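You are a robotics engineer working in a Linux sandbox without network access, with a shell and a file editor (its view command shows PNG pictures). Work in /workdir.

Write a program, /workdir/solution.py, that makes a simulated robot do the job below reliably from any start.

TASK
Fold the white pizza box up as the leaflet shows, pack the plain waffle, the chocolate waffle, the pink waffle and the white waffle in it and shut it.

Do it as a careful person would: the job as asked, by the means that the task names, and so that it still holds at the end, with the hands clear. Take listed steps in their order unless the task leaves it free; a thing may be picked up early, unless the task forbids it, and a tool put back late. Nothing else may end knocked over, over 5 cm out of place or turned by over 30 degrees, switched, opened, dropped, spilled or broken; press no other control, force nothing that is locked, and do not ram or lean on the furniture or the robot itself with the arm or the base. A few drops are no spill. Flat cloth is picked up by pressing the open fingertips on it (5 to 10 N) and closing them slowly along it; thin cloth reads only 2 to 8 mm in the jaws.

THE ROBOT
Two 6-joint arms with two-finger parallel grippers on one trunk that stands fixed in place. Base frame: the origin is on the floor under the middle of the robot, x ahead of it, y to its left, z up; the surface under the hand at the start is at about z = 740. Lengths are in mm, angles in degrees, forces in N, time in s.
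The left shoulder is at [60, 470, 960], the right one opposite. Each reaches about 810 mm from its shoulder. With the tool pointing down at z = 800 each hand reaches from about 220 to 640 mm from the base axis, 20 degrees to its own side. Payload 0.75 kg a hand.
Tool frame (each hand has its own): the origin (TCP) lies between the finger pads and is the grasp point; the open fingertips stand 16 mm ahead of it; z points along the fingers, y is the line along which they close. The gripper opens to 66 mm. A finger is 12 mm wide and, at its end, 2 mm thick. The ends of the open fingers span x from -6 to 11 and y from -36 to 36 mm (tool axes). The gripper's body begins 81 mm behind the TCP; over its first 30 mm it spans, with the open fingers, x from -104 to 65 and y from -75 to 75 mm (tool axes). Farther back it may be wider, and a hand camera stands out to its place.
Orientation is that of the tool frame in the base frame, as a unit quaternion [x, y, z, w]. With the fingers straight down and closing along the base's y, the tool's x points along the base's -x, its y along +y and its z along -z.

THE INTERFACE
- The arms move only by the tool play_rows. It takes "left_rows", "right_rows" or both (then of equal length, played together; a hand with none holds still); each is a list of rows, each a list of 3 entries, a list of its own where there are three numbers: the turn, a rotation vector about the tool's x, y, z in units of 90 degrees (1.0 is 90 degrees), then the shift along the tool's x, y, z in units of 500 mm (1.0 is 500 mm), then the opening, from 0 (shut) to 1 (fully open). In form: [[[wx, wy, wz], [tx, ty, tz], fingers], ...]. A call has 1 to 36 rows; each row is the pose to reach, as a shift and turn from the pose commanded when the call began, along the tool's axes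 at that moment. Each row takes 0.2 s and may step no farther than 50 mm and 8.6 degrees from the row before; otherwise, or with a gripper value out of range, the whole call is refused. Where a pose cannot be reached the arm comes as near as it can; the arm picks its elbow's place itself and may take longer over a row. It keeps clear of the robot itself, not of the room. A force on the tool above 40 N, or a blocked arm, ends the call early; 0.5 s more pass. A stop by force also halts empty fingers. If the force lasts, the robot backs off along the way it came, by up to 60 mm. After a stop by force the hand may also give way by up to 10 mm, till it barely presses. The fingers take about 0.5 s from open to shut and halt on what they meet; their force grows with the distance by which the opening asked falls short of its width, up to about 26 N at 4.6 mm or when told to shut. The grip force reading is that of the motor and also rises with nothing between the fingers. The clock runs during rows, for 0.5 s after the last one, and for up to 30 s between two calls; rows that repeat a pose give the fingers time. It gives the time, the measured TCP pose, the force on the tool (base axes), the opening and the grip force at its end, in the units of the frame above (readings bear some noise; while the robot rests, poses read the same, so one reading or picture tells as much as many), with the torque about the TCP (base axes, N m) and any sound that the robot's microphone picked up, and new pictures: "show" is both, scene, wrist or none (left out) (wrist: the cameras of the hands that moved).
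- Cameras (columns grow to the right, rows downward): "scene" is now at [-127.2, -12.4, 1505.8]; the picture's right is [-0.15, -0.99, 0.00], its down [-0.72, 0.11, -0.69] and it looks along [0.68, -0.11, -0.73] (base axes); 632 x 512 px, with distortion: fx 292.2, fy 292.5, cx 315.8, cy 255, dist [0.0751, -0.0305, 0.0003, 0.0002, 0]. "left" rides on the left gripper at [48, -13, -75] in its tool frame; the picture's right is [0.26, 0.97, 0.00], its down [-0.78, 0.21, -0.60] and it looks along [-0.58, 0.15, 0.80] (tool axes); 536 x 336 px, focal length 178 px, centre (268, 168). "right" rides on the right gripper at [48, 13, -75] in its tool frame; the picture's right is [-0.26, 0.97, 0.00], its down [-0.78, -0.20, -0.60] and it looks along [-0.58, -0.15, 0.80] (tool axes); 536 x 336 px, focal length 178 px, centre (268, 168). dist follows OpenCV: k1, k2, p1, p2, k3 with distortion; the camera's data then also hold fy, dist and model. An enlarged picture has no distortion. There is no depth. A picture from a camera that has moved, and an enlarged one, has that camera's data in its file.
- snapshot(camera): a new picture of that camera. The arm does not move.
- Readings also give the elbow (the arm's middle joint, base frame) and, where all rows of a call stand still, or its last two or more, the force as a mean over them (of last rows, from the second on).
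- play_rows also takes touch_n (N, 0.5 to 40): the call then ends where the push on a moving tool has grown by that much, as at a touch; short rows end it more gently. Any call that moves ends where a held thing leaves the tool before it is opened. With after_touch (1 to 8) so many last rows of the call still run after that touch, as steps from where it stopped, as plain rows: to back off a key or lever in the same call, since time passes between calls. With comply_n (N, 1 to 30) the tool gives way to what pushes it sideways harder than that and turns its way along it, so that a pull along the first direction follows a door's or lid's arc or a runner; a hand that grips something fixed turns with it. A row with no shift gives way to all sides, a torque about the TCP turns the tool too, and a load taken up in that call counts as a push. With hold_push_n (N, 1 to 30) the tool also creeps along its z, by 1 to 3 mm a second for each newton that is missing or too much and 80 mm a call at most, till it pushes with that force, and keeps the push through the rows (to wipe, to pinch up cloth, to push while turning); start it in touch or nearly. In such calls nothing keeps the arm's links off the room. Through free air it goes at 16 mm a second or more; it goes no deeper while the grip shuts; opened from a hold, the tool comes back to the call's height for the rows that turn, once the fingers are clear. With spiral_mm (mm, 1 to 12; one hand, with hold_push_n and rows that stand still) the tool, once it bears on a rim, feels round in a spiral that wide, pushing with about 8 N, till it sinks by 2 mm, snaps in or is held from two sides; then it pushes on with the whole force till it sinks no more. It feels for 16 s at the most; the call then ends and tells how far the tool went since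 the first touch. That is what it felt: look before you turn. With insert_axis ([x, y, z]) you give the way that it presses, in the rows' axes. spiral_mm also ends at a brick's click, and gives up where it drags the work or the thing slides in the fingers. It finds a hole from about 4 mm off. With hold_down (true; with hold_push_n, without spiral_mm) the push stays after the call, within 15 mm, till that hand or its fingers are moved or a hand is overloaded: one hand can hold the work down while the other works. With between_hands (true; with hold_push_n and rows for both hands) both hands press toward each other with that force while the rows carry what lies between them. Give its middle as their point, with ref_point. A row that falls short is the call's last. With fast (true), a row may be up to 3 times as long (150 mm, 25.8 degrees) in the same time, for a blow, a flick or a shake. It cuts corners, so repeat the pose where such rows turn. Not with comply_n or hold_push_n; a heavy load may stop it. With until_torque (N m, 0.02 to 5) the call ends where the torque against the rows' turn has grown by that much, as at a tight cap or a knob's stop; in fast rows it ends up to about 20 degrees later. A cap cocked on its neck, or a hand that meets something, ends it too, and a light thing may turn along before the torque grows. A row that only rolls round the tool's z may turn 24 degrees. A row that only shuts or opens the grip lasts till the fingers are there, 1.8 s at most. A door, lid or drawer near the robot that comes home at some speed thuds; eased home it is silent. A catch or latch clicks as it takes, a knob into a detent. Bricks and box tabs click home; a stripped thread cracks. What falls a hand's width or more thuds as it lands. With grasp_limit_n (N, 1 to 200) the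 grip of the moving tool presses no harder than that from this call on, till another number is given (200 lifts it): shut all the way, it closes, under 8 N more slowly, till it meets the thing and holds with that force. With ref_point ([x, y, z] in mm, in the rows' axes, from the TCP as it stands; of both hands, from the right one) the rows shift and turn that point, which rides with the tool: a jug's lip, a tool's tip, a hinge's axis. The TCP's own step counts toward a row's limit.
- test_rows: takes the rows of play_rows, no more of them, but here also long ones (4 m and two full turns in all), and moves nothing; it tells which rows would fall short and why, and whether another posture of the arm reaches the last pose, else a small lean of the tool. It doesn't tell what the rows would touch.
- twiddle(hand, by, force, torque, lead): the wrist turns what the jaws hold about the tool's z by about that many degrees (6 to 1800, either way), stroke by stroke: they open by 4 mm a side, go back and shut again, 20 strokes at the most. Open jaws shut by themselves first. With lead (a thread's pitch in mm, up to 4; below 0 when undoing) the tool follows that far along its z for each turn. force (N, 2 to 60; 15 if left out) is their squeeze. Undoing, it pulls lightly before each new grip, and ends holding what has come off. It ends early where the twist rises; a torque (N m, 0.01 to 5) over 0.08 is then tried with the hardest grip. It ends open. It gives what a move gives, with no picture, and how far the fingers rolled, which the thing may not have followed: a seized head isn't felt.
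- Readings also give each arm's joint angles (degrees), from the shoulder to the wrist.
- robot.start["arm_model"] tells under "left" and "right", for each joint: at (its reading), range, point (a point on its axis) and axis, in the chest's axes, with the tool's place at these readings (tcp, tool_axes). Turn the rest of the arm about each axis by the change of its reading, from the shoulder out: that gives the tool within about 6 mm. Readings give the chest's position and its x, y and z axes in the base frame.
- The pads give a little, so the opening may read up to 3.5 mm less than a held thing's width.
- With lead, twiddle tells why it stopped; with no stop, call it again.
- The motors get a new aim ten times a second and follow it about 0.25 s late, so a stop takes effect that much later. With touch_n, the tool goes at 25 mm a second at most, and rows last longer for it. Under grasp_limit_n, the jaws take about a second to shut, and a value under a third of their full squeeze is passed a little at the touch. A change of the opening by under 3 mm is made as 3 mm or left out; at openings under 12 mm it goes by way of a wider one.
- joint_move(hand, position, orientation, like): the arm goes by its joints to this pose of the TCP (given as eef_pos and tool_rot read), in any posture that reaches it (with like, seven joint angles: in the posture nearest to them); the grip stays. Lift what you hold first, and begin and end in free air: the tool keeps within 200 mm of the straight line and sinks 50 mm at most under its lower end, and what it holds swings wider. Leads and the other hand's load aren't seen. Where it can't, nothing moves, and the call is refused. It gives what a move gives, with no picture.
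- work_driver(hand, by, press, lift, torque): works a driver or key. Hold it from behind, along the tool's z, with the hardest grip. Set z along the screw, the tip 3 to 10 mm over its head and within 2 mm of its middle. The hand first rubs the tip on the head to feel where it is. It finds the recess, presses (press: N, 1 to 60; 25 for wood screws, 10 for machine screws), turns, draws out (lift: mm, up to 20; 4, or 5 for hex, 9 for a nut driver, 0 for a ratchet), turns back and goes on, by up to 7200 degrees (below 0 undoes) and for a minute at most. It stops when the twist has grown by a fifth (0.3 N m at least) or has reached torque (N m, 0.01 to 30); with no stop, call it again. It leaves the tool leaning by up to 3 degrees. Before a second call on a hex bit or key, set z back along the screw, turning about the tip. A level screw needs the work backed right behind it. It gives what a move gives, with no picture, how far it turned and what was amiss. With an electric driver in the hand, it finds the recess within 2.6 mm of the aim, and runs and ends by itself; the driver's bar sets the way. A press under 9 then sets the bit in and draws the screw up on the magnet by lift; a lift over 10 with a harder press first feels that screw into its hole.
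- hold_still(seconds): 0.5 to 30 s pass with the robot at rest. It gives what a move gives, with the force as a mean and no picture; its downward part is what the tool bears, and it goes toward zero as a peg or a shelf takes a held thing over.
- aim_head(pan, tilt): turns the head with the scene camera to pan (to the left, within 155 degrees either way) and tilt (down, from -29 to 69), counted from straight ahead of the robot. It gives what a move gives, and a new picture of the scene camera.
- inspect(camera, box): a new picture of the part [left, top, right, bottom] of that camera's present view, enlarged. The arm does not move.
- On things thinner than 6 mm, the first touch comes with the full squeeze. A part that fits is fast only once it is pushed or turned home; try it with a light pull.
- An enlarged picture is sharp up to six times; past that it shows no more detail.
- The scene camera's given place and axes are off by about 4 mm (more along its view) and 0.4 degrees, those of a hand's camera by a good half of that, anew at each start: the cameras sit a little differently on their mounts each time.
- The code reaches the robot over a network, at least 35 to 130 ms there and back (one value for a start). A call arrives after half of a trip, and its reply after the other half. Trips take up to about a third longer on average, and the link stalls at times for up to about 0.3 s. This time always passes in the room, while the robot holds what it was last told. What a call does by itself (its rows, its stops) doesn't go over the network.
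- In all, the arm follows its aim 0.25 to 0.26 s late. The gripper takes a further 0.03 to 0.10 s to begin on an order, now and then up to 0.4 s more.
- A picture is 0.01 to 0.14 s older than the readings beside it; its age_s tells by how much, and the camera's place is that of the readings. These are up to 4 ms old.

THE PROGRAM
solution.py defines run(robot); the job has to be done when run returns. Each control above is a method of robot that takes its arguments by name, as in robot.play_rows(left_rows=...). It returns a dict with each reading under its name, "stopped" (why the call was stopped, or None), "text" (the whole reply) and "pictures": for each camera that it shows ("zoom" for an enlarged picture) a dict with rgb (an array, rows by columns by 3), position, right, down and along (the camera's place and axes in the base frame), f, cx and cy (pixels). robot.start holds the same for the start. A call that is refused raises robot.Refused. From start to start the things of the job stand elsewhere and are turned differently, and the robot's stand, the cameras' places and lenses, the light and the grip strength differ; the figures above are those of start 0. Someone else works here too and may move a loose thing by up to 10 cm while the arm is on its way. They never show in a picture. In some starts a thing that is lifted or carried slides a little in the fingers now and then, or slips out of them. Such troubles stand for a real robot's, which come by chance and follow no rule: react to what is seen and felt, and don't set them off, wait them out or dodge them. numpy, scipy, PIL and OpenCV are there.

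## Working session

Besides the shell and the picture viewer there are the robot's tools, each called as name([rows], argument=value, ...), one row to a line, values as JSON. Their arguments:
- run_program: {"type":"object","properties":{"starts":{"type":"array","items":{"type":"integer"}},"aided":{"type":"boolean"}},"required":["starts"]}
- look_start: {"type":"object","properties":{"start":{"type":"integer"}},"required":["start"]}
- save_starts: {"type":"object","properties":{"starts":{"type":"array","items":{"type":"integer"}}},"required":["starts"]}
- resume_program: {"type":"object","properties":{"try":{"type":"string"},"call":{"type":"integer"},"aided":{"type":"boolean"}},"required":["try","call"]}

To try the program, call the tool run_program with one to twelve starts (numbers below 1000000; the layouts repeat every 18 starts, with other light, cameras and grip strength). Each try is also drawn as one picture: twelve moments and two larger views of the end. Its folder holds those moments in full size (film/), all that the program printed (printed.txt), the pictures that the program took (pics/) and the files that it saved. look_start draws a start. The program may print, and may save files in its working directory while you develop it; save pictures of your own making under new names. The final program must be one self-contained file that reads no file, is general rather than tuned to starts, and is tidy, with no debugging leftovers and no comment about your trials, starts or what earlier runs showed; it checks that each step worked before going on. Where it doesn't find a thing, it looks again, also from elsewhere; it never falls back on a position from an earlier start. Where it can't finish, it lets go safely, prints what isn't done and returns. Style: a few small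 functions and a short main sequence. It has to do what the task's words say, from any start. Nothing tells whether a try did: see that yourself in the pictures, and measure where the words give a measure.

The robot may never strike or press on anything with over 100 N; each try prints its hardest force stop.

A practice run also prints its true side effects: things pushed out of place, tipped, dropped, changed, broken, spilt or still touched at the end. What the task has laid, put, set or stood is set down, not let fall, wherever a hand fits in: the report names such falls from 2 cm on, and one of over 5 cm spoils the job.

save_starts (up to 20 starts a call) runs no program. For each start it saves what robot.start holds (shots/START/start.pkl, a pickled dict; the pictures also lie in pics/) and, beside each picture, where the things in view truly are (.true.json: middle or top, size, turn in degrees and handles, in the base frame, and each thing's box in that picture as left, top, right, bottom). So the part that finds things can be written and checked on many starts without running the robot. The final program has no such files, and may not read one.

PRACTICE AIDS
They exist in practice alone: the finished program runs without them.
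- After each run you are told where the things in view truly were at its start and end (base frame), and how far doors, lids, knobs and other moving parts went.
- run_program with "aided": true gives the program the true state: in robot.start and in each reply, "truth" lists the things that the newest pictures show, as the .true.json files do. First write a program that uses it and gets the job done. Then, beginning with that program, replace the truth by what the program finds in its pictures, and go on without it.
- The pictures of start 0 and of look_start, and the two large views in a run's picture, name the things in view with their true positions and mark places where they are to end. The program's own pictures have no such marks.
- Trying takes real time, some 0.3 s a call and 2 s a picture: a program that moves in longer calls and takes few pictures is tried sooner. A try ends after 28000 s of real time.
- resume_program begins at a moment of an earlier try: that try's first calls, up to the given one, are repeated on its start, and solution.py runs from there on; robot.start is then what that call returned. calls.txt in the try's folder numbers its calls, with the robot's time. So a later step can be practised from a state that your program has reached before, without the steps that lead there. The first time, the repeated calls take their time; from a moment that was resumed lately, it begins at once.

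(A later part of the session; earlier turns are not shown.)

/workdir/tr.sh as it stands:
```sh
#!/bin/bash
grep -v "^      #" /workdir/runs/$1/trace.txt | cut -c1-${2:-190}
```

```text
truly, at the start (base frame, mm): white pizza box middle [444.0, 21.0, 741.0], turned -24.0 degrees; plain waffle middle [582.0, -276.0, 760.0], turned 94.0 degrees; white pizza box inside top [445.0, 23.0, 743.0], turned -24.0 degrees; chocolate waffle middle [498.0, -277.0, 760.0], turned 87.0 degrees; pink waffle middle [414.0, -278.0, 760.0], turned 93.0 degrees; white waffle middle [330.0, -279.0, 760.0], turned 89.0 degrees; white pizza box left front ear middle [281.0, -21.0, 741.0], turned to -0.0 degrees (shut 90.0, open 0.0); white pizza box left side middle [324.0, 75.0, 741.0], turned to 0.0 degrees (shut 90.0, open 0.0); white pizza box front wall middle [401.0, -74.0, 741.0], turned to -0.0 degrees (shut 90.0, open 0.0); white pizza box wall top middle [390.0, -100.0, 741.0], turned to -0.0 degrees (shut 90.0, open 0.0); white pizza box inner wall middle [378.0, -125.0, 741.0], turned to -0.0 degrees (shut 90.0, open 0.0); power valve middle [400.0, -403.0, 792.0], turned -90.0 degrees; small valve middle [310.0, -395.0, 778.0], turned -90.0 degrees; white pizza box left back ear middle [367.0, 170.0, 741.0], turned to 0.0 degrees (shut 90.0, open 0.0); white pizza box back wall middle [487.0, 116.0, 741.0], turned to -0.0 degrees (shut 90.0, open 0.0); waffle board middle [456.0, -278.0, 745.0], turned 91.0 degrees
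truly, at the end (base frame, mm): white pizza box middle [367.0, -69.0, 741.0], turned -1.0 degrees; plain waffle middle [415.0, -31.0, 753.0], turned -1.0 degrees; white pizza box inside top [367.0, -67.0, 743.0], turned -1.0 degrees; chocolate waffle middle [325.0, -29.0, 753.0], turned -1.0 degrees; pink waffle middle [411.0, -96.0, 753.0], turned 0.0 degrees; small valve middle [310.0, -395.0, 778.0], turned -90.0 degrees; small valve middle [310.0, -445.0, 778.0], turned -90.0 degrees; power valve middle [400.0, -403.0, 792.0], turned -90.0 degrees; small valve middle [310.0, -495.0, 778.0], turned -90.0 degrees; small valve block middle [310.0, -445.0, 748.0], turned -90.0 degrees; ball castor middle [332.0, 418.0, 753.0], turned -90.0 degrees; small valve middle [400.0, -468.0, 778.0], turned -90.0 degrees; wheel unit middle [332.0, 486.0, 769.0], turned -90.0 degrees; power valve middle [465.0, -403.0, 792.0], turned -90.0 degrees; rectifier valve middle [465.0, -468.0, 792.0], turned -90.0 degrees; wheel unit middle [332.0, 556.0, 769.0], turned -90.0 degrees
truly, parts that move: white pizza box left front ear turns from 90 (shut) to 0 (open) degrees: -0 at the start, -46.7 to 160.6 on the way, 89.6 at the end; white pizza box left side turns from 90 (shut) to 0 (open) degrees: 0 at the start, 0 to 151.2 on the way, 89.9 at the end; white pizza box front wall turns from 90 (shut) to 0 (open) degrees: -0 at the start, -11.1 to 91.1 on the way, 89.4 at the end; white pizza box wall top turns from 90 (shut) to 0 (open) degrees: -0 at the start, -0 to 97.2 on the way, 84.7 at the end; white pizza box inner wall turns from 90 (shut) to 0 (open) degrees: -0 at the start, -0 to 110 on the way, 94.5 at the end; white pizza box left back ear turns from 90 (shut) to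 0 (open) degrees: 0 at the start, -46.7 to 161.2 on the way, 89.5 at the end; white pizza box back wall turns from 90 (shut) to 0 (open) degrees: -0 at the start, -1 to 90.6 on the way, 87.6 at the end; white pizza box right side turns from 90 (shut) to 0 (open) degrees: 0 at the start, 0 to 153.5 on the way, 89.8 at the end
END t=1370 calls=686 retries=['get left side off x2', 'get right side off x2', 'fold left front ear x2', 'get left wing off x2', 'get right wing off x2', 'pack all waffles x4']

start 50: the program ran to its end; ended at 1464 s after 881 calls; force stops 4, the hardest at 40 N; side effects: none; picture: runs/068_start50/film.png
truly, at the start (base frame, mm): white pizza box middle [383.0, 198.0, 741.0], turned -173.0 degrees; plain waffle middle [764.0, -264.0, 760.0], turned 96.0 degrees; white pizza box inside top [384.0, 196.0, 743.0], turned -173.0 degrees; chocolate waffle middle [680.0, -268.0, 760.0], turned 89.0 degrees; pink waffle middle [596.0, -273.0, 760.0], turned 95.0 degrees; white waffle middle [512.0, -277.0, 760.0], turned 91.0 degrees; white pizza box right back ear middle [266.0, 79.0, 741.0], turned to 0.0 degrees (shut 90.0, open 0.0); power valve middle [400.0, -403.0, 792.0], turned -90.0 degrees; white pizza box right side middle [253.0, 182.0, 741.0], turned to 0.0 degrees (shut 90.0, open 0.0); small valve middle [310.0, -395.0, 778.0], turned -90.0 degrees; power valve middle [465.0, -403.0, 792.0], turned -90.0 degrees; white pizza box lid flap middle [420.0, -98.0, 741.0], turned to 0.0 degrees (shut 90.0, open 0.0); white pizza box right lid wing middle [289.0, -22.0, 741.0], turned to 0.0 degrees (shut 90.0, open 0.0); white pizza box back wall middle [396.0, 94.0, 741.0], turned to -0.0 degrees (shut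 90.0, open 0.0); small valve middle [310.0, -445.0, 778.0], turned -90.0 degrees; power valve middle [530.0, -403.0, 792.0], turned -90.0 degrees
truly, at the end (base frame, mm): white pizza box middle [415.0, 133.0, 742.0], turned -178.0 degrees; plain waffle middle [764.0, -264.0, 760.0], turned 96.0 degrees; white pizza box inside top [415.0, 132.0, 743.0], turned -178.0 degrees; chocolate waffle middle [680.0, -268.0, 760.0], turned 89.0 degrees; pink waffle middle [596.0, -273.0, 760.0], turned 95.0 degrees; white waffle middle [512.0, -277.0, 760.0], turned 91.0 degrees; small valve middle [310.0, -395.0, 778.0], turned -90.0 degrees; small valve middle [310.0, -445.0, 778.0], turned -90.0 degrees; power valve middle [400.0, -403.0, 792.0], turned -90.0 degrees; small valve middle [310.0, -495.0, 778.0], turned -90.0 degrees; ball castor middle [332.0, 418.0, 753.0], turned -90.0 degrees; small valve middle [400.0, -468.0, 778.0], turned -90.0 degrees; small valve block middle [310.0, -445.0, 748.0], turned -90.0 degrees; wheel unit middle [332.0, 486.0, 769.0], turned -90.0 degrees; power valve middle [465.0, -403.0, 792.0], turned -90.0 degrees; rectifier valve middle [465.0, -468.0, 792.0], turned -90.0 degrees
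truly, parts that move: white pizza box right back ear turns from 90 (shut) to 0 (open) degrees: 0 at the start, -29 to 160.1 on the way, 74.9 at the end; white pizza box right side turns from 90 (shut) to 0 (open) degrees: 0 at the start, 0 to 147 on the way, 87.8 at the end; white pizza box lid flap turns from 90 (shut) to 0 (open) degrees: 0 at the start, 0 to 0 on the way, 0 at the end; white pizza box right lid wing turns from 90 (shut) to 0 (open) degrees: 0 at the start, 0 to 1.4 on the way, 1.4 at the end; white pizza box back wall turns from 90 (shut) to 0 (open) degrees: -0 at the start, -1.1 to 4.7 on the way, -0 at the end; white pizza box inner wall turns from 90 (shut) to 0 (open) degrees: -0 at the start, -0 to 133.7 on the way, 74.6 at the end; white pizza box wall top turns from 90 (shut) to 0 (open) degrees: -0 at the start, -0 to 63.6 on the way, 36.9 at the end; white pizza box right front ear turns from 90 (shut) to 0 (open) degrees: -0 at the start, -29 to 156.5 on the way, 87 at the end
Stopped: could not lock the front wall. Not done: folding the tray, folding the lid, packing the waffles, shutting the box.
END t=1464 calls=881 retries=['get left side off x3', 'get right side off x2', 'fold right front ear x2', 'get liner off table x2', 'lock front wall x6']

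start 37: the program ran to its end; ended at 1554 s after 828 calls; force stops 2, the hardest at 40 N; side effects: none; picture: runs/068_start37/film.png
truly, at the start (base frame, mm): white pizza box middle [396.0, 40.0, 741.0], turned 22.0 degrees; plain waffle middle [419.0, -281.0, 760.0], turned -82.0 degrees; white pizza box inside top [395.0, 41.0, 743.0], turned 22.0 degrees; chocolate waffle middle [503.0, -274.0, 760.0], turned -89.0 degrees; pink waffle middle [587.0, -268.0, 760.0], turned -83.0 degrees; white waffle middle [670.0, -261.0, 760.0], turned -87.0 degrees; power valve middle [400.0, -403.0, 792.0], turned -90.0 degrees; power valve middle [465.0, -403.0, 792.0], turned -90.0 degrees; rectifier valve middle [465.0, -468.0, 792.0], turned -90.0 degrees; small valve middle [400.0, -468.0, 778.0], turned -90.0 degrees; small valve middle [310.0, -395.0, 778.0], turned -90.0 degrees; small valve middle [310.0, -445.0, 778.0], turned -90.0 degrees; power valve middle [530.0, -403.0, 792.0], turned -90.0 degrees; small valve middle [310.0, -495.0, 778.0], turned -90.0 degrees; power valve middle [530.0, -468.0, 792.0], turned -90.0 degrees; valve block middle [465.0, -435.0, 748.0], turned -90.0 degrees
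truly, at the end (base frame, mm): white pizza box middle [378.0, -72.0, 741.0], turned 0.0 degrees; plain waffle middle [423.0, -33.0, 753.0], turned 0.0 degrees; white pizza box inside top [378.0, -70.0, 743.0], turned 0.0 degrees; chocolate waffle middle [340.0, -25.0, 753.0], turned 179.0 degrees; pink waffle middle [418.0, -95.0, 753.0], turned -180.0 degrees; white waffle middle [337.0, -98.0, 753.0], turned -179.0 degrees; small valve middle [310.0, -395.0, 778.0], turned -90.0 degrees; small valve middle [310.0, -445.0, 778.0], turned -90.0 degrees; power valve middle [400.0, -403.0, 792.0], turned -90.0 degrees; small valve middle [310.0, -495.0, 778.0], turned -90.0 degrees; ball castor middle [332.0, 418.0, 753.0], turned -90.0 degrees; small valve middle [400.0, -468.0, 778.0], turned -90.0 degrees; small valve block middle [310.0, -445.0, 748.0], turned -90.0 degrees; wheel unit middle [332.0, 486.0, 769.0], turned -90.0 degrees; power valve middle [465.0, -403.0, 792.0], turned -90.0 degrees; rectifier valve middle [465.0, -468.0, 792.0], turned -90.0 degrees
truly, parts that move: white pizza box lid flap turns from 90 (shut) to 0 (open) degrees: 0 at the start, 0 to 130 on the way, 86.5 at the end; white pizza box left side turns from 90 (shut) to 0 (open) degrees: 0 at the start, 0 to 153 on the way, 89.4 at the end; white pizza box left back ear turns from 90 (shut) to 0 (open) degrees: 0 at the start, -52.9 to 162.3 on the way, 89.4 at the end; white pizza box back wall turns from 90 (shut) to 0 (open) degrees: -0 at the start, -1 to 90.6 on the way, 87.6 at the end; white pizza box left front ear turns from 90 (shut) to 0 (open) degrees: -0 at the start, -53 to 114.3 on the way, 89.6 at the end; white pizza box front wall turns from 90 (shut) to 0 (open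) degrees: -0 at the start, -0.8 to 95.1 on the way, 89.7 at the end; white pizza box left lid wing turns from 90 (shut) to 0 (open) degrees: 0 at the start, 0 to 172 on the way, 99 at the end; white pizza box wall top turns from 90 (shut) to 0 (open) degrees: -0 at the start, -8.1 to 79.9 on the way, 73.8 at the end
END t=1536 calls=828 retries=['get right side off x2', 'get left side off x2', 'get liner off table x2', 'lock front wall x4', 'get left wing off x2', 'get right wing off x2', 'pack all waffles x4']

start 43: the program ran to its end; ended at 1462 s after 756 calls; force stops 0; side effects: none; picture: runs/068_start43/film.png
truly, at the start (base frame, mm): white pizza box middle [455.0, 11.0, 741.0], turned -16.0 degrees; plain waffle middle [314.0, -262.0, 760.0], turned -106.0 degrees; white pizza box inside top [455.0, 13.0, 743.0], turned -16.0 degrees; chocolate waffle middle [394.0, -289.0, 760.0], turned -113.0 degrees; pink waffle middle [473.0, -316.0, 760.0], turned -107.0 degrees; white waffle middle [553.0, -344.0, 760.0], turned -111.0 degrees; white pizza box left front ear middle [299.0, -53.0, 741.0], turned to -0.0 degrees (shut 90.0, open 0.0); power valve middle [350.0, -453.0, 792.0], turned -90.0 degrees; white pizza box left side middle [328.0, 48.0, 741.0], turned to 0.0 degrees (shut 90.0, open 0.0); power valve middle [415.0, -453.0, 792.0], turned -90.0 degrees; small valve middle [260.0, -445.0, 778.0], turned -90.0 degrees; small valve middle [260.0, -495.0, 778.0], turned -90.0 degrees; white pizza box front wall middle [426.0, -89.0, 741.0], turned to -0.0 degrees (shut 90.0, open 0.0); power valve middle [480.0, -453.0, 792.0], turned -90.0 degrees; white pizza box left back ear middle [357.0, 148.0, 741.0],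 turned to 0.0 degrees (shut 90.0, open 0.0); white pizza box wall top middle [418.0, -116.0, 741.0], turned to -0.0 degrees (shut 90.0, open 0.0)
truly, at the end (base frame, mm): white pizza box middle [366.0, -58.0, 741.0], turned -1.0 degrees; chocolate waffle middle [323.0, -19.0, 753.0], turned 180.0 degrees; pink waffle middle [409.0, -83.0, 753.0], turned 180.0 degrees; white waffle middle [322.0, -83.0, 753.0], turned 180.0 degrees; power valve middle [350.0, -453.0, 792.0], turned -90.0 degrees; small valve middle [260.0, -445.0, 778.0], turned -90.0 degrees; wheel unit middle [282.0, 436.0, 769.0], turned -90.0 degrees; power valve middle [415.0, -453.0, 792.0], turned -90.0 degrees; small valve middle [260.0, -495.0, 778.0], turned -90.0 degrees; ball castor middle [282.0, 368.0, 753.0], turned -90.0 degrees; small valve middle [350.0, -518.0, 778.0], turned -90.0 degrees; wheel unit middle [282.0, 506.0, 769.0], turned -90.0 degrees; rectifier valve middle [415.0, -518.0, 792.0], turned -90.0 degrees; side brush middle [396.0, 389.0, 747.0], turned -90.0 degrees; small valve middle [260.0, -545.0, 778.0], turned -90.0 degrees; small valve block middle [260.0, -495.0, 748.0], turned -90.0 degrees
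truly, parts that move: white pizza box left front ear turns from 90 (shut) to 0 (open) degrees: -0 at the start, -38.5 to 156.6 on the way, 89.6 at the end; white pizza box left side turns from 90 (shut) to 0 (open) degrees: 0 at the start, 0 to 149.2 on the way, 89.8 at the end; white pizza box front wall turns from 90 (shut) to 0 (open) degrees: -0 at the start, -0.7 to 90.6 on the way, 89.4 at the end; white pizza box left back ear turns from 90 (shut) to 0 (open) degrees: 0 at the start, -38.5 to 158.9 on the way, 89.4 at the end; white pizza box wall top turns from 90 (shut) to 0 (open) degrees: -0 at the start, -0 to 96.4 on the way, 89.5 at the end; white pizza box back wall turns from 90 (shut) to 0 (open) degrees: -0 at the start, -0.8 to 90.5 on the way, 87.5 at the end; white pizza box inner wall turns from 90 (shut) to 0 (open) degrees: -0 at the start, -0 to 109.8 on the way, 89.7 at the end; white pizza box right side turns from 90 (shut) to 0 (open) degrees: 0 at the start, 0 to 146.5 on the way, 89.7 at the end
END t=1462 calls=756 retries=['get left side off x3', 'get right side off x2', 'move box x2', 'get liner off table x2', 'get left wing off x2', 'get right wing off x2', 'move box x2', 'move box x2', 'fold right wing x3', 'pack all waffles x4']

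start 49: the program ran to its end; ended at 1328 s after 686 calls; force stops 1, the hardest at 40 N; side effects: none; picture: runs/068_start49/film.png
truly, at the start (base frame, mm): white pizza box middle [462.0, 124.0, 741.0], turned 141.0 degrees; plain waffle middle [616.0, -270.0, 760.0], turned 96.0 degrees; white pizza box inside top [461.0, 123.0, 743.0], turned 141.0 degrees; chocolate waffle middle [532.0, -274.0, 760.0], turned 89.0 degrees; pink waffle middle [448.0, -279.0, 760.0], turned 95.0 degrees; white waffle middle [364.0, -283.0, 760.0], turned 91.0 degrees; small valve middle [360.0, -395.0, 778.0], turned -90.0 degrees; power valve middle [450.0, -403.0, 792.0], turned -90.0 degrees; small valve middle [360.0, -445.0, 778.0], turned -90.0 degrees; white pizza box back wall middle [396.0, 43.0, 741.0], turned to -0.0 degrees (shut 90.0, open 0.0); white pizza box right back ear middle [294.0, 127.0, 741.0], turned to 0.0 degrees (shut 90.0, open 0.0); white pizza box lid middle [333.0, -33.0, 741.0], turned to -0.0 degrees (shut 90.0, open 0.0); power valve middle [515.0, -403.0, 792.0], turned -90.0 degrees; small valve block middle [360.0, -445.0, 748.0], turned -90.0 degrees; small valve middle [360.0, -495.0, 778.0], turned -90.0 degrees; small valve middle [450.0, -468.0, 778.0], turned -90.0 degrees
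truly, at the end (base frame, mm): white pizza box middle [363.0, -63.0, 741.0], turned -1.0 degrees; plain waffle middle [407.0, -25.0, 753.0], turned -1.0 degrees; white pizza box inside top [363.0, -61.0, 743.0], turned -1.0 degrees; chocolate waffle middle [325.0, -23.0, 753.0], turned -1.0 degrees; pink waffle middle [406.0, -88.0, 753.0], turned 0.0 degrees; white waffle middle [317.0, -87.0, 753.0], turned -1.0 degrees; small valve middle [360.0, -395.0, 778.0], turned -90.0 degrees; small valve middle [360.0, -445.0, 778.0], turned -90.0 degrees; small valve middle [360.0, -495.0, 778.0], turned -90.0 degrees; power valve middle [450.0, -403.0, 792.0], turned -90.0 degrees; ball castor middle [382.0, 418.0, 753.0], turned -90.0 degrees; wheel unit middle [382.0, 486.0, 769.0], turned -90.0 degrees; small valve block middle [360.0, -445.0, 748.0], turned -90.0 degrees; small valve middle [450.0, -468.0, 778.0], turned -90.0 degrees; wheel unit middle [382.0, 556.0, 769.0], turned -90.0 degrees; power valve middle [515.0, -403.0, 792.0], turned -90.0 degrees
truly, parts that move: white pizza box back wall turns from 90 (shut) to 0 (open) degrees: -0 at the start, -0.8 to 90.6 on the way, 87.6 at the end; white pizza box right back ear turns from 90 (shut) to 0 (open) degrees: 0 at the start, -55.3 to 157.3 on the way, 89.4 at the end; white pizza box lid turns from 90 (shut) to 0 (open) degrees: -0 at the start, -1 to 93.1 on the way, 93.1 at the end; white pizza box right lid wing turns from 90 (shut) to 0 (open) degrees: 0 at the start, 0 to 172 on the way, 98.5 at the end; white pizza box left lid wing turns from 90 (shut) to 0 (open) degrees: 0 at the start, 0 to 172 on the way, 98.7 at the end; white pizza box lid flap turns from 90 (shut) to 0 (open) degrees: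 0 at the start, 0 to 129.3 on the way, 86.6 at the end; white pizza box left back ear turns from 90 (shut) to 0 (open) degrees: 0 at the start, -58.2 to 157.7 on the way, 89.5 at the end; white pizza box right side turns from 90 (shut) to 0 (open) degrees: 0 at the start, 0 to 153.7 on the way, 89.5 at the end
END t=1323 calls=686 retries=['get right side off x2', 'get left side off x2', 'get liner off table x2', 'get left wing off x2', 'pack all waffles x4']

start 48: the program ran to its end; ended at 1332 s after 705 calls; force stops 1, the hardest at 40 N; side effects: none; picture: runs/068_start48/film.png
truly, at the start (base frame, mm): white pizza box middle [431.0, 150.0, 741.0], turned 150.0 degrees; plain waffle middle [631.0, -280.0, 760.0], turned 90.0 degrees; white pizza box inside top [430.0, 148.0, 743.0], turned 150.0 degrees; chocolate waffle middle [547.0, -275.0, 760.0], turned 83.0 degrees; pink waffle middle [463.0, -270.0, 760.0], turned 89.0 degrees; white waffle middle [379.0, -265.0, 760.0], turned 85.0 degrees; white pizza box back wall middle [379.0, 59.0, 741.0], turned to -0.0 degrees (shut 90.0, open 0.0); white pizza box lid middle [330.0, -27.0, 741.0], turned to -0.0 degrees (shut 90.0, open 0.0); white pizza box right back ear middle [265.0, 125.0, 741.0], turned to 0.0 degrees (shut 90.0, open 0.0); white pizza box right lid wing middle [223.0, 30.0, 741.0], turned to 0.0 degrees (shut 90.0, open 0.0); white pizza box left back ear middle [494.0, -5.0, 741.0], turned to 0.0 degrees (shut 90.0, open 0.0); white pizza box left lid wing middle [434.0, -90.0, 741.0], turned to 0.0 degrees (shut 90.0, open 0.0); white pizza box right side middle [316.0, 215.0, 741.0], turned to 0.0 degrees (shut 90.0, open 0.0); white pizza box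 lid flap middle [283.0, -109.0, 741.0], turned to 0.0 degrees (shut 90.0, open 0.0); white pizza box left side middle [545.0, 85.0, 741.0], turned to 0.0 degrees (shut 90.0, open 0.0); power valve middle [400.0, -403.0, 792.0], turned -90.0 degrees
truly, at the end (base frame, mm): white pizza box middle [371.0, -63.0, 741.0], turned -1.0 degrees; plain waffle middle [421.0, -25.0, 753.0], turned -1.0 degrees; white pizza box inside top [371.0, -62.0, 743.0], turned -1.0 degrees; chocolate waffle middle [327.0, -25.0, 753.0], turned -1.0 degrees; pink waffle middle [415.0, -88.0, 753.0], turned -1.0 degrees; white waffle middle [325.0, -87.0, 753.0], turned -1.0 degrees; small valve middle [310.0, -395.0, 778.0], turned -90.0 degrees; small valve middle [310.0, -445.0, 778.0], turned -90.0 degrees; power valve middle [400.0, -403.0, 792.0], turned -90.0 degrees; small valve middle [310.0, -495.0, 778.0], turned -90.0 degrees; ball castor middle [332.0, 418.0, 753.0], turned -90.0 degrees; wheel unit middle [332.0, 486.0, 769.0], turned -90.0 degrees; small valve block middle [310.0, -445.0, 748.0], turned -90.0 degrees; small valve middle [400.0, -468.0, 778.0], turned -90.0 degrees; power valve middle [465.0, -403.0, 792.0], turned -90.0 degrees; rectifier valve middle [465.0, -468.0, 792.0], turned -90.0 degrees
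truly, parts that move: white pizza box back wall turns from 90 (shut) to 0 (open) degrees: -0 at the start, -0.7 to 90.6 on the way, 87.5 at the end; white pizza box lid turns from 90 (shut) to 0 (open) degrees: -0 at the start, -0.8 to 92.9 on the way, 92.9 at the end; white pizza box right back ear turns from 90 (shut) to 0 (open) degrees: 0 at the start, -53.3 to 163.5 on the way, 89.5 at the end; white pizza box right lid wing turns from 90 (shut) to 0 (open) degrees: 0 at the start, 0 to 172 on the way, 99.2 at the end; white pizza box left back ear turns from 90 (shut) to 0 (open) degrees: 0 at the start, -33.2 to 154.9 on the way, 89.4 at the end; white pizza box left lid wing turns from 90 (shut) to 0 (open) degrees: 0 at the start, 0 to 172 on the way, 99.4 at the end; white pizza box right side turns from 90 (shut) to 0 (open) degrees: 0 at the start, 0 to 153.1 on the way, 89.7 at the end; white pizza box lid flap turns from 90 (shut) to 0 (open) degrees: 0 at the start, 0 to 129.9 on the way, 86.9 at the end
END t=1332 calls=705 retries=['get right side off x2', 'get left side off x2', 'get liner off table x2', 'pack all waffles x4']

start 39: the program ran to its end; ended at 1702 s after 1016 calls; force stops 6, the hardest at 40 N; side effects: waffle board was pushed out of place; picture: runs/068_start39/film.png
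truly, at the start (base frame, mm): white pizza box middle [423.0, 181.0, 741.0], turned 170.0 degrees; plain waffle middle [600.0, -275.0, 760.0], turned 89.0 degrees; white pizza box inside top [423.0, 179.0, 743.0], turned 170.0 degrees; chocolate waffle middle [516.0, -270.0, 760.0], turned 82.0 degrees; pink waffle middle [432.0, -264.0, 760.0], turned 88.0 degrees; white waffle middle [348.0, -259.0, 760.0], turned 84.0 degrees; power valve middle [400.0, -403.0, 792.0], turned -90.0 degrees; white pizza box right back ear middle [275.0, 102.0, 741.0], turned to 0.0 degrees (shut 90.0, open 0.0); white pizza box back wall middle [405.0, 78.0, 741.0], turned to -0.0 degrees (shut 90.0, open 0.0); white pizza box lid flap middle [370.0, -112.0, 741.0], turned to 0.0 degrees (shut 90.0, open 0.0); small valve middle [310.0, -395.0, 778.0], turned -90.0 degrees; waffle board middle [474.0, -267.0, 745.0], turned 86.0 degrees; white pizza box right side middle [293.0, 204.0, 741.0], turned to 0.0 degrees (shut 90.0, open 0.0); power valve middle [465.0, -403.0, 792.0], turned -90.0 degrees; white pizza box right lid wing middle [267.0, -1.0, 741.0], turned to 0.0 degrees (shut 90.0, open 0.0); white pizza box lid middle [387.0, -19.0, 741.0], turned to 0.0 degrees (shut 90.0, open 0.0)
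truly, at the end (base frame, mm): white pizza box middle [420.0, 141.0, 742.0], turned -174.0 degrees; plain waffle middle [618.0, -311.0, 760.0], turned 102.0 degrees; white pizza box inside top [420.0, 140.0, 743.0], turned -174.0 degrees; chocolate waffle middle [534.0, -325.0, 760.0], turned 93.0 degrees; pink waffle middle [452.0, -339.0, 760.0], turned 99.0 degrees; white waffle middle [370.0, -357.0, 760.0], turned 97.0 degrees; small valve middle [315.0, -419.0, 778.0], turned -95.0 degrees; small valve middle [310.0, -469.0, 778.0], turned -95.0 degrees; power valve middle [402.0, -420.0, 792.0], turned -85.0 degrees; small valve middle [306.0, -519.0, 778.0], turned -95.0 degrees; ball castor middle [332.0, 418.0, 753.0], turned -90.0 degrees; wheel unit middle [332.0, 486.0, 769.0], turned -90.0 degrees; small valve block middle [310.0, -469.0, 748.0], turned -96.0 degrees; small valve middle [408.0, -485.0, 778.0], turned -85.0 degrees; power valve middle [467.0, -414.0, 792.0], turned -85.0 degrees; rectifier valve middle [473.0, -478.0, 792.0], turned -85.0 degrees
truly, parts that move: white pizza box right back ear turns from 90 (shut) to 0 (open) degrees: 0 at the start, -42.7 to 163.8 on the way, 89.4 at the end; white pizza box back wall turns from 90 (shut) to 0 (open) degrees: -0 at the start, -1.1 to 9.3 on the way, -0 at the end; white pizza box lid flap turns from 90 (shut) to 0 (open) degrees: 0 at the start, 0 to 0 on the way, 0 at the end; white pizza box right side turns from 90 (shut) to 0 (open) degrees: 0 at the start, 0 to 150.3 on the way, 88.6 at the end; white pizza box right lid wing turns from 90 (shut) to 0 (open) degrees: 0 at the start, 0 to 1.4 on the way, 1.2 at the end; white pizza box lid turns from 90 (shut) to 0 (open) degrees: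 0 at the start, 0 to 0.1 on the way, -0 at the end; white pizza box right front ear turns from 90 (shut) to 0 (open) degrees: -0 at the start, -42.7 to 156.6 on the way, 87.2 at the end; white pizza box left lid wing turns from 90 (shut) to 0 (open) degrees: 0 at the start, 0 to 0.6 on the way, 0.6 at the end
Stopped: could not lock the front wall. Not done: folding the tray, folding the lid, packing the waffles, shutting the box.
END t=1702 calls=1016 retries=['get right side off x2', 'get left side off x2', 'fold right front ear x2', 'get liner off table x3', 'lock front wall x6']

start 36: the program ran to its end; ended at 1767 s after 952 calls; force stops 1, the hardest at 40 N; side effects: none; picture: runs/068_start36/film.png
truly, at the start (base frame, mm): white pizza box middle [429.0, 166.0, 741.0], turned -177.0 degrees; plain waffle middle [272.0, -261.0, 760.0], turned -90.0 degrees; white pizza box inside top [429.0, 165.0, 743.0], turned -177.0 degrees; chocolate waffle middle [356.0, -265.0, 760.0], turned -97.0 degrees; pink waffle middle [440.0, -269.0, 760.0], turned -91.0 degrees; white waffle middle [524.0, -273.0, 760.0], turned -95.0 degrees; white pizza box right back ear middle [303.0, 56.0, 741.0], turned to 0.0 degrees (shut 90.0, open 0.0); power valve middle [480.0, -403.0, 792.0], turned -90.0 degrees; power valve middle [415.0, -403.0, 792.0], turned -90.0 degrees; white pizza box back wall middle [435.0, 62.0, 741.0], turned to -0.0 degrees (shut 90.0, open 0.0); power valve middle [350.0, -403.0, 792.0], turned -90.0 degrees; white pizza box right side middle [298.0, 160.0, 741.0], turned to 0.0 degrees (shut 90.0, open 0.0); white pizza box right lid wing middle [319.0, -46.0, 741.0], turned to 0.0 degrees (shut 90.0, open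 0.0); power valve middle [480.0, -468.0, 792.0], turned -90.0 degrees; rectifier valve middle [415.0, -468.0, 792.0], turned -90.0 degrees; white pizza box lid middle [439.0, -37.0, 741.0], turned to 0.0 degrees (shut 90.0, open 0.0)
truly, at the end (base frame, mm): white pizza box middle [368.0, -83.0, 741.0], turned 0.0 degrees; plain waffle middle [415.0, -45.0, 753.0], turned 0.0 degrees; white pizza box inside top [368.0, -82.0, 743.0], turned 0.0 degrees; pink waffle middle [415.0, -108.0, 753.0], turned 180.0 degrees; white waffle middle [325.0, -108.0, 753.0], turned 179.0 degrees; power valve middle [350.0, -403.0, 792.0], turned -90.0 degrees; small valve middle [260.0, -395.0, 778.0], turned -90.0 degrees; small valve middle [260.0, -445.0, 778.0], turned -90.0 degrees; small valve middle [350.0, -468.0, 778.0], turned -90.0 degrees; power valve middle [415.0, -403.0, 792.0], turned -90.0 degrees; small valve middle [260.0, -495.0, 778.0], turned -90.0 degrees; rectifier valve middle [415.0, -468.0, 792.0], turned -90.0 degrees; wheel unit middle [282.0, 486.0, 769.0], turned -90.0 degrees; ball castor middle [277.0, 451.0, 753.0], turned -90.0 degrees; small valve block middle [260.0, -445.0, 748.0], turned -90.0 degrees; side brush middle [396.0, 439.0, 747.0], turned -90.0 degrees
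truly, parts that move: white pizza box right back ear turns from 90 (shut) to 0 (open) degrees: 0 at the start, -51 to 156.6 on the way, 89.4 at the end; white pizza box back wall turns from 90 (shut) to 0 (open) degrees: -0 at the start, -1.1 to 90.5 on the way, 87.5 at the end; white pizza box right side turns from 90 (shut) to 0 (open) degrees: 0 at the start, 0 to 152.4 on the way, 89.5 at the end; white pizza box right lid wing turns from 90 (shut) to 0 (open) degrees: 0 at the start, 0 to 172 on the way, 98.5 at the end; white pizza box lid turns from 90 (shut) to 0 (open) degrees: 0 at the start, -0.9 to 92.6 on the way, 92.4 at the end; white pizza box right front ear turns from 90 (shut) to 0 (open) degrees: -0 at the start, -51.1 to 103.3 on the way, 89.6 at the end; white pizza box lid flap turns from 90 (shut) to 0 (open) degrees: 0 at the start, 0 to 126.3 on the way, 87.3 at the end; white pizza box left back ear turns from 90 (shut) to 0 (open) degrees: 0 at the start, -35.7 to 157.2 on the way, 89.5 at the end
Stopped: could not shut the lid. Not done: shutting the box.
END t=1765 calls=952 retries=['get left side off x2', 'lock front wall x3', 'get left wing off x2', 'move box x2', 'pack all waffles x4', 'shut lid x4']

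start 40: the program ran to its end; ended at 1240 s after 586 calls; force stops 0; side effects: none; picture: runs/068_start40/film.png
truly, at the start (base frame, mm): white pizza box middle [395.0, 137.0, 741.0], turned 174.0 degrees; plain waffle middle [327.0, -293.0, 760.0], turned -86.0 degrees; white pizza box inside top [394.0, 135.0, 743.0], turned 174.0 degrees; chocolate waffle middle [411.0, -292.0, 760.0], turned -93.0 degrees; pink waffle middle [495.0, -290.0, 760.0], turned -87.0 degrees; white waffle middle [579.0, -289.0, 760.0], turned -91.0 degrees; power valve middle [400.0, -403.0, 792.0], turned -90.0 degrees; power valve middle [465.0, -403.0, 792.0], turned -90.0 degrees; power valve middle [530.0, -403.0, 792.0], turned -90.0 degrees; rectifier valve middle [465.0, -468.0, 792.0], turned -90.0 degrees; small valve middle [310.0, -395.0, 778.0], turned -90.0 degrees; small valve middle [400.0, -468.0, 778.0], turned -90.0 degrees; waffle board middle [453.0, -291.0, 745.0], turned -89.0 degrees; power valve middle [530.0, -468.0, 792.0], turned -90.0 degrees; small valve middle [310.0, -445.0, 778.0], turned -90.0 degrees; valve block middle [465.0, -435.0, 748.0], turned -90.0 degrees
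truly, at the end (base frame, mm): white pizza box middle [620.0, -173.0, 805.0], turned 94.0 degrees; plain waffle middle [327.0, -293.0, 760.0], turned -86.0 degrees; white pizza box inside top [618.0, -173.0, 805.0], turned 94.0 degrees; chocolate waffle middle [411.0, -292.0, 760.0], turned -93.0 degrees; pink waffle middle [495.0, -291.0, 760.0], turned -87.0 degrees; white waffle middle [579.0, -289.0, 760.0], turned -91.0 degrees; small valve middle [310.0, -395.0, 778.0], turned -90.0 degrees; small valve middle [310.0, -445.0, 778.0], turned -90.0 degrees; power valve middle [400.0, -403.0, 792.0], turned -90.0 degrees; small valve middle [310.0, -495.0, 778.0], turned -90.0 degrees; ball castor middle [332.0, 418.0, 753.0], turned -90.0 degrees; small valve block middle [310.0, -445.0, 748.0], turned -90.0 degrees; small valve middle [400.0, -468.0, 778.0], turned -90.0 degrees; wheel unit middle [332.0, 486.0, 769.0], turned -90.0 degrees; white pizza box left lid wing middle [437.0, -311.0, 792.0], turned to 26.1 degrees (shut 90.0, open 0.0); power valve middle [465.0, -403.0, 792.0], turned -90.0 degrees
truly, parts that move: white pizza box back wall turns from 90 (shut) to 0 (open) degrees: -0 at the start, -0.8 to 90.5 on the way, 35.3 at the end; white pizza box right back ear turns from 90 (shut) to 0 (open) degrees: 0 at the start, -47.3 to 155.3 on the way, 85.5 at the end; white pizza box right lid wing turns from 90 (shut) to 0 (open) degrees: 0 at the start, 0 to 60.9 on the way, 20.2 at the end; white pizza box lid turns from 90 (shut) to 0 (open) degrees: 0 at the start, -2.9 to 10.4 on the way, -0.3 at the end; white pizza box right side turns from 90 (shut) to 0 (open) degrees: 0 at the start, 0 to 151.4 on the way, 89.7 at the end; white pizza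 box lid flap turns from 90 (shut) to 0 (open) degrees: 0 at the start, 0 to 67.3 on the way, 30.1 at the end; white pizza box left lid wing turns from 90 (shut) to 0 (open) degrees: 0 at the start, 0 to 59.6 on the way, 26.1 at the end; white pizza box left back ear turns from 90 (shut) to 0 (open) degrees: 0 at the start, -35 to 156.9 on the way, 86 at the end
Stopped: the box cannot be made out. Not done: folding the lid, packing the waffles, shutting the box.
END t=1225 calls=586 retries=['get left side off x2', 'get right side off x2', 'get liner off table x2', 'get left wing off x2', 'get flap off table x2', 'fold right wing x2']
```

```bash
cd /workdir; for s in 39 50; do echo == $s; ./tr.sh 068_start$s 150 | sed -n '/lock the front/,$p' | grep -v "cost" | sed 's/stopped in row . //; s/(the readings are.*//; s/rs=.*| off/| off/' | head -24; done
```

```text
== 39
STAGE 1_0 call 308 t=576 lock the front wall
STAGE 2_0 call 308 t=576 get the liner off the table
STAGE 3_0 call 308 t=576 move the box
  LOOK #319 0.94 [421.  135.4 186.2] | off [4.  0.4 0.2] 
   STOP #328 ['pinch_up', 'act'] stopped in row 10 (left hand): the force on the tool passed its limit at 40 N 
  TROUBLE Trouble stopped in row 10 (left hand): the force on the tool passed its limit at 40 N 
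  LOOK #333 0.89 [422.6 133.5 186.2] liner=3 | off [4.6 0.5 0.2] 
STAGE 2_1 call 333 t=623 get the liner off the table
  LOOK #346 0.87 [424.2 125.  186.3] liner=13 | off [4.2 1.  0.3] 
STAGE 2_2 call 346 t=651 get the liner off the table
  LOOK #359 0.87 [425.1 116.9 186.3] liner=19 | off [5.1 0.9 0.3] 
STAGE 2_0 call 359 t=679 move the box
  LOOK #370 0.89 [420.2 134.8 186.7] liner=21 | off [ 5.2  0.8 -0.3] 
   STOP #395 ['carry', 'roll_over'] (left hand): the held thing left the tool; the commanded pose is now the measured one
   STOP #397 ['carry', 'roll_over'] (left hand): the held thing left the tool; the commanded pose is now the measured one
   STOP #466 ['rise', 'click_tabs'] (right hand): the force on the tool passed its limit at 40 N 
  TROUBLE Trouble (right hand): the force on the tool passed its limit at 40 N 
   TEXT #476 ['park', 'let_go'] heard: thud
  LOOK #477 0.08 [437.1 136.5 184.4] front=105 ledge=80 liner=100 | off [-39.9  82.5   0.4] 
  LOOK #478 0.07 [435.9 129.6 185. ] front=24 | off [-41.1  75.6   1. ] 
  LOOK #480 wide 0.82 [483.   53.8 183.9] front=48 ledge=50 liner=67 | off [ 6.  -0.2 -0.1] 
  LOOK #481 0.79 [481.8  53.9 184. ] front=51 ledge=10 liner=39 | off [ 4.8 -0.1  0. ] 
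STAGE 1_1 call 481 t=863 lock the front wall
STAGE 2_0 call 481 t=863 move the box
== 50
STAGE 1_0 call 310 t=573 lock the front wall
STAGE 2_0 call 310 t=573 get the liner off the table
STAGE 3_0 call 310 t=573 move the box
  LOOK #321 0.94 [419.8 124.9 181.8] | off [-1.2  4.9 -0.2] 
  LOOK #334 0.91 [418.  118.5 181.8] liner=11 | off [-0.   4.5 -0.2] 
STAGE 2_1 call 334 t=621 get the liner off the table
  LOOK #347 0.91 [415.5 110.8 181.7] liner=21 | off [-0.5  4.8 -0.3] 
   STOP #372 ['carry', 'roll_over'] (left hand): the held thing left the tool; the commanded pose is now the measured one
  LOOK #446 0.82 [409.7 122.3 181.5] front=50 ledge=50 liner=62 | off [-0.3  4.3  0.5] 
STAGE 1_1 call 446 t=797 lock the front wall
  LOOK #544 0.82 [407.3 132.9 181.2] front=50 ledge=50 liner=61 | off [-0.7  3.9  0.2] 
STAGE 1_2 call 544 t=940 lock the front wall
   STOP #582 ['click_tabs', 'act'] (right hand): the force on the tool passed its limit at 40 N 
  TROUBLE Trouble (right hand): the force on the tool passed its limit at 40 N 
  LOOK #593 0.84 [409.5 145.9 180.9] front=50 ledge=50 liner=62 | off [-0.5  3.9 -0.1] 
STAGE 1_3 call 593 t=1017 lock the front wall
STAGE 2_0 call 593 t=1017 move the box
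  LOOK #604 0.83 [420.2 124.3 182.2] front=50 ledge=50 liner=62 | off [-0.8  4.3  0.2] 
  LOOK #702 0.83 [417.7 135.1 181.5] front=50 ledge=50 liner=63 | off [-0.3  4.1  0.5] 
STAGE 1_4 call 702 t=1179 lock the front wall
   STOP #790 ['click_tabs', 'act'] (right hand): the force on the tool passed its limit at 40 N 
  TROUBLE Trouble (right hand): the force on the tool passed its limit at 40 N 
  LOOK #801 0.84 [421.9 145.  181. ] front=50 ledge=50 liner=64 | off [-1.1  4.   0. ] 
STAGE 1_5 call 801 t=1337 lock the front wall
```

```bash
cd /workdir && for s in 42 37 36; do echo == $s; ./tr.sh 068_start$s 150 | sed -n '/lock the front/,/wing off/p' | grep -E "TROUBLE|STOP|LOOK|click" | sed 's/stopped in row . //; s/(the readings are.*//; s/rs=.*| off/| off/' | head -14; done
```

```text
== 42
  LOOK #295 0.90 [429.1 112.2 178.4] liner=16 | off [ 2.1 -2.8  0.4] 
  LOOK #306 0.91 [420.  122.8 181.5] liner=16 | off [ 2.  -2.2  0.5] liner=6
  TROUBLE Trouble the front wall has not rolled over @ act>roll_over
  LOOK #347 0.94 [420.5 120.3 180.7] front=90 ledge=80 liner=95 | off [ 2.5 -2.7 -0.3] 
   STOP #405 ['click_tabs', 'act'] (right hand): the force on the tool passed its limit at 40 N 
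  TROUBLE Trouble (right hand): the force on the tool passed its limit at 40 N 
  LOOK #416 0.84 [415.3 124.5 179.3] front=90 ledge=80 liner=98 | off [ 2.3 -2.5  0.3] 
   TEXT #443 ['roll_over', 'act'] heard: click, click
  LOOK #449 0.85 [417.  125.4 179.4] front=90 ledge=80 liner=99 | off [ 2.  -2.6  0.4] 
== 37
  LOOK #286 0.87 [390.6  19.4   0.2] | off [-3.4  3.4  0.2] 
  LOOK #299 0.88 [388.8  22.1   0.2] liner=14 | off [-3.2  4.1  0.2] 
  LOOK #312 0.90 [388.7  29.7  -0. ] liner=25 | off [-3.3  3.7 -0. ] 
   STOP #335 ['carry', 'roll_over'] (right hand): the force on the tool passed its limit at 40 N 
  TROUBLE Trouble (right hand): the force on the tool passed its limit at 40 N 
  LOOK #346 0.85 [389.2  34.6   0.5] front=51 ledge=30 liner=63 | off [-3.8  3.6 -0.5] 
  LOOK #357 0.81 [392.7  20.8   0.9] front=43 ledge=30 liner=77 | off [-3.3  3.8 -0.1] 
   STOP #383 ['carry', 'roll_over'] (right hand): the held thing left the tool; the commanded pose is now the measured one
   STOP #385 ['roll_over', 'act'] (right hand): the held thing left the tool; the commanded pose is now the measured one
  TROUBLE Slip (right hand): the held thing left the tool; the commanded pose is now the measured one @ act>roll_over>move>play>check
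  LOOK #396 0.88 [392.5  17.6   1.2] front=48 ledge=50 liner=57 | off [-3.5  3.6  0.2] 
  TROUBLE Trouble the front wall has not rolled over @ act>roll_over
  LOOK #436 0.94 [394.8  20.2   2.5] front=51 ledge=10 liner=44 | off [-3.2  3.2 -0.5] 
   STOP #460 ['carry', 'roll_over'] (right hand): the held thing left the tool; the commanded pose is now the measured one
== 36
  LOOK #282 0.87 [418.5 133.7 186. ] | off [ 1.5 -1.3  0. ] 
  LOOK #295 0.89 [417.3 125.9 185.9] liner=15 | off [ 1.3 -1.1 -0.1] 
  LOOK #393 0.86 [417.5 132.4 185.2] front=50 ledge=50 liner=60 | off [ 1.5 -0.6  0.2] 
   STOP #430 ['click_tabs', 'act'] (right hand): the force on the tool passed its limit at 40 N 
  TROUBLE Trouble (right hand): the force on the tool passed its limit at 40 N 
  LOOK #441 0.83 [416.2 143.6 185.4] front=50 ledge=50 liner=60 | off [ 1.2 -1.4  0.4] 
   TEXT #489 ['click_tabs', 'act'] heard: click, click
  LOOK #496 0.88 [419.2 144.3 186.2] front=90 ledge=80 liner=99 | off [ 1.2 -0.7  0.2] 
```

```bash
cd /workdir && for s in 39 50; do python3 roll_an.py 1 068_start$s | tail -n +15 | head -32 | cut -c1-100; echo; done; for s in 47 45 48 49; do python3 roll_an.py 1 068_start$s | tail -n 9 | cut -c1-100; echo; done
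```

```text
392 car w30 in(-52,38) out(-82,35) F(-2,5)
393 car w28 in(-52,27) out(-79,26) F(-1,4)
394 car w24 in(-55,21) out(-79,21) F(-1,5)
395 car w21 in(-58,16) out(-79,16) F(1,1)
396 car w20 in(-60,11) out(-80,11) F(4,5)
397 car w21 in(-59,11) out(-80,11) F(1,-1)
398 car w21 in(-60,11) out(-81,11) F(8,1)
399 rol w12 in(-68,10) out(-80,10) F(5,-3)
400 rol w8 in(-72,13) out(-80,13) F(-1,-3)
406 cli w8 in(-73,17) out(-81,17) F(1,-4) o[ 83.9 -77.6  64.5] F1
407 cli w8 in(-73,17) out(-81,17) F(1,-4) o[ 85.5 -79.1  62.1] F3
408 cli w8 in(-72,17) out(-81,17) F(1,-4) o[ 86.7 -78.3  57.8] F11
409 cli w8 in(-72,17) out(-81,17) F(1,-5) o[ 86.7 -78.   57. ] F18
410 cli w8 in(-72,18) out(-81,18) F(1,-5) o[ 86.7 -77.9  56.9] F25
411 cli w11 in(-70,17) out(-81,17) F(-0,0) o[ 85.8 -77.1  56.3] F21
412 cli w8 in(-71,17) out(-79,17) F(-1,1) o[ 85.7 -77.1  56.2] F24
413 cli w12 in(-69,17) out(-81,17) F(-1,-0) o[ 84.6 -76.5  55.8] F23
414 cli w8 in(-71,17) out(-79,17) F(-0,-1) o[ 84.7 -76.6  55.7] F23
415 cli w8 in(-70,17) out(-78,17) F(-1,3) o[ 85.6 -75.1  56. ] F-9
416 cli w8 in(-69,17) out(-77,17) F(1,-1) o[ 86.4 -73.8  56.2] F1
417 cli w8 in(-70,19) out(-79,19) F(-1,-0) o[ 84.3 -76.1  58.7] F2
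418 cli w8 in(-71,18) out(-79,18) F(1,-0) o[ 84.9 -75.4  56.2] F12
419 cli w8 in(-70,18) out(-79,18) F(1,0) o[ 84.9 -74.9  56.2] F14
420 cli w8 in(-70,18) out(-79,18) F(2,1) o[ 84.9 -74.7  56.1] F23
421 cli w12 in(-69,19) out(-80,18) F(1,-1) o[ 85.  -74.3  55.8] F21
422 cli w8 in(-70,18) out(-79,18) F(1,1) o[ 85.1 -74.3  55.6] F21
423 cli w12 in(-69,18) out(-81,18) F(1,0) o[ 85.1 -74.1  55.6] F22
424 cli w8 in(-71,18) out(-79,18) F(2,0) o[ 85.2 -74.2  55.6] F21
425 cli w8 in(-70,19) out(-79,19) F(1,4) o[ 84.7 -73.9  57.4] F-9
426 cli w8 in(-72,20) out(-80,20) F(-1,3) o[ 82.1 -78.   60.7] F2
427 cli w8 in(-74,20) out(-83,20) F(-2,1) o[ 80.6 -81.5  59.8] F3
428 cli w8 in(-74,20) out(-83,20) F(-1,1) o[ 81.6 -81.3  55.8] F13

369 car w32 in(-50,37) out(-82,34) F(-3,6)
370 car w30 in(-51,27) out(-81,26) F(-2,6)
371 car w24 in(-53,23) out(-77,23) F(-1,7)
372 car w20 in(-56,15) out(-77,15) F(2,2)
373 car w20 in(-58,14) out(-78,14) F(6,6)
374 car w20 in(-60,13) out(-80,13) F(4,6)
375 rol w8 in(-68,11) out(-76,11) F(7,-4)
381 cli w8 in(-74,12) out(-82,12) F(3,-4) o[ 84.7 -77.1  64.2] F2
382 cli w8 in(-74,12) out(-82,12) F(3,-2) o[ 85.1 -76.9  59.3] F2
383 cli w8 in(-74,12) out(-82,12) F(2,-4) o[ 85.6 -75.1  53.1] F11
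384 cli w8 in(-75,12) out(-83,12) F(2,-5) o[ 85.5 -73.6  51.5] F17
385 cli w8 in(-75,12) out(-83,12) F(2,-6) o[ 85.6 -73.9  51.3] F22
386 cli w10 in(-74,12) out(-84,12) F(-0,-1) o[ 78.9 -59.2  25.1] F11
387 cli w8 in(-75,13) out(-83,13) F(-0,0) o[ 78.9 -58.9  24.6] F11
388 cli w11 in(-73,13) out(-84,13) F(-0,-1) o[ 80.3 -58.4  23.3] F12
389 cli w8 in(-75,13) out(-83,13) F(2,0) o[ 80.4 -58.4  23.3] F13
390 cli w8 in(-75,13) out(-83,13) F(1,-0) o[ 87.8 -76.7  65.8] F-4
391 cli w8 in(-74,13) out(-82,13) F(2,-1) o[ 84.7 -73.3  61.3] F2
392 cli w8 in(-74,13) out(-82,13) F(3,-0) o[ 84.8 -74.5  59.2] F3
393 cli w8 in(-74,14) out(-82,14) F(2,-0) o[ 87.7 -67.8  37.5] F2
394 cli w8 in(-74,14) out(-82,14) F(1,1) o[ 86.7 -64.1  31.9] F6
395 cli w8 in(-74,14) out(-82,14) F(1,1) o[ 80.1 -57.   24.6] F11
396 cli w14 in(-70,14) out(-84,14) F(3,-2) o[ 80.1 -56.3  23.7] F13
397 cli w8 in(-74,14) out(-82,14) F(1,-1) o[ 80.4 -56.2  23.7] F13
398 cli w12 in(-72,14) out(-83,14) F(-1,-1) o[ 81.1 -56.4  23.4] F14
399 cli w8 in(-74,14) out(-82,14) F(1,-0) o[ 81.2 -56.3  23.3] F14
400 cli w8 in(-74,14) out(-82,14) F(1,0) o[ 85.5 -76.5  68. ] F-4
401 cli w8 in(-74,15) out(-82,15) F(2,0) o[ 84.  -79.7  62.4] F2
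402 cli w8 in(-74,15) out(-82,15) F(1,-1) o[ 84.1 -80.4  60. ] F2
403 cli w8 in(-74,15) out(-82,15) F(1,0) o[ 85.1 -79.   55.6] F12
404 cli w8 in(-75,15) out(-83,15) F(2,-1) o[ 85.4 -78.9  55.2] F18
405 cli w8 in(-75,14) out(-83,14) F(1,0) o[ 85.4 -79.2  55. ] F26

373 cli w8 in(-74,17) out(-82,17) F(2,1) o[ 86.5 -62.6  32.7] F16
374 cli w8 in(-74,17) out(-83,17) F(1,-1) o[ 83.3 -74.8  70.2] F-5
375 cli w8 in(-74,17) out(-83,17) F(1,0) o[ 84.4 -79.8  63.7] F2
376 cli w8 in(-74,17) out(-83,17) F(1,0) o[ 84.  -78.9  60.6] F3
377 cli w8 in(-75,17) out(-83,17) F(-0,-0) o[ 86.  -81.1  59.2] F14
378 cli w8 in(-75,17) out(-83,17) F(2,0) o[ 85.9 -80.7  58.5] F16
379 cli w8 in(-75,17) out(-83,17) F(1,-0) o[ 85.7 -80.8  58.2] F26
380 cli w11 in(-74,17) out(-85,17) F(-2,-1) o[ 84.1 -78.4  56.6] F25 CLICK
381 cli w11 in(-74,17) out(-85,17) F(-2,-1) o[ 85.  -79.3  66.8] F-4

336 rol w16 in(-61,17) out(-77,17) F(-4,8)
337 rol w8 in(-68,16) out(-77,17) F(-2,4)
343 cli w8 in(-71,17) out(-80,17) F(-1,2) o[ 86.5 -75.6  61.5] F2
344 cli w8 in(-71,17) out(-79,17) F(-1,2) o[ 84.4 -75.9  59.5] F2
345 cli w8 in(-72,17) out(-80,17) F(-1,1) o[ 84.2 -76.1  56.8] F12
346 cli w8 in(-72,17) out(-81,17) F(-0,3) o[ 83.3 -73.3  53.7] F17
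347 cli w8 in(-72,17) out(-80,17) F(-2,1) o[ 83.3 -73.1  53.5] F24
348 cli w11 in(-70,17) out(-82,17) F(2,1) o[ 88.8 -54.    7.1] F7 CLICK
349 cli w11 in(-71,16) out(-82,16) F(1,1) o[ 84.4 -74.4  64.6] F-4

375 cli w12 in(-74,14) out(-86,14) F(0,0) o[ 85.3 -67.8  40.8] F20
376 cli w8 in(-76,14) out(-84,14) F(1,2) o[ 85.3 -67.5  40.7] F20
377 cli w8 in(-76,13) out(-84,14) F(1,0) o[ 84.4 -72.9  65.2] F-4
378 cli w8 in(-76,13) out(-84,14) F(0,1) o[ 84.4 -77.7  63.4] F2
379 cli w8 in(-76,13) out(-84,13) F(0,1) o[ 83.9 -79.1  60.4] F2
380 cli w8 in(-76,13) out(-85,13) F(-0,0) o[ 83.8 -78.4  55.4] F13
381 cli w8 in(-77,13) out(-85,13) F(-0,0) o[ 83.7 -78.4  55.3] F18
382 cli w8 in(-77,13) out(-85,13) F(-0,-1) o[ 83.8 -78.6  55.2] F25
383 cli w11 in(-76,13) out(-87,13) F(0,-0) o[ 81.8 -72.1  37.5] F-0 CLICK

339 rol w18 in(-60,19) out(-78,19) F(1,5)
340 rol w16 in(-62,19) out(-78,19) F(-4,11)
341 rol w8 in(-70,18) out(-78,18) F(-3,5)
347 cli w8 in(-70,18) out(-78,18) F(-1,4) o[ 85.4 -74.   62.5] F2
348 cli w8 in(-70,18) out(-78,18) F(-2,3) o[ 85.6 -74.1  60.3] F2
349 cli w8 in(-70,18) out(-78,18) F(-1,4) o[ 85.4 -72.9  55.6] F12
350 cli w8 in(-71,18) out(-79,18) F(-1,3) o[ 85.1 -71.1  53.8] F17
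351 cli w8 in(-71,18) out(-79,18) F(-1,2) o[ 85.  -71.2  53.6] F25
352 cli w11 in(-70,18) out(-81,18) F(0,0) o[ 82.1 -63.5  38.5] F-1 CLICK
```

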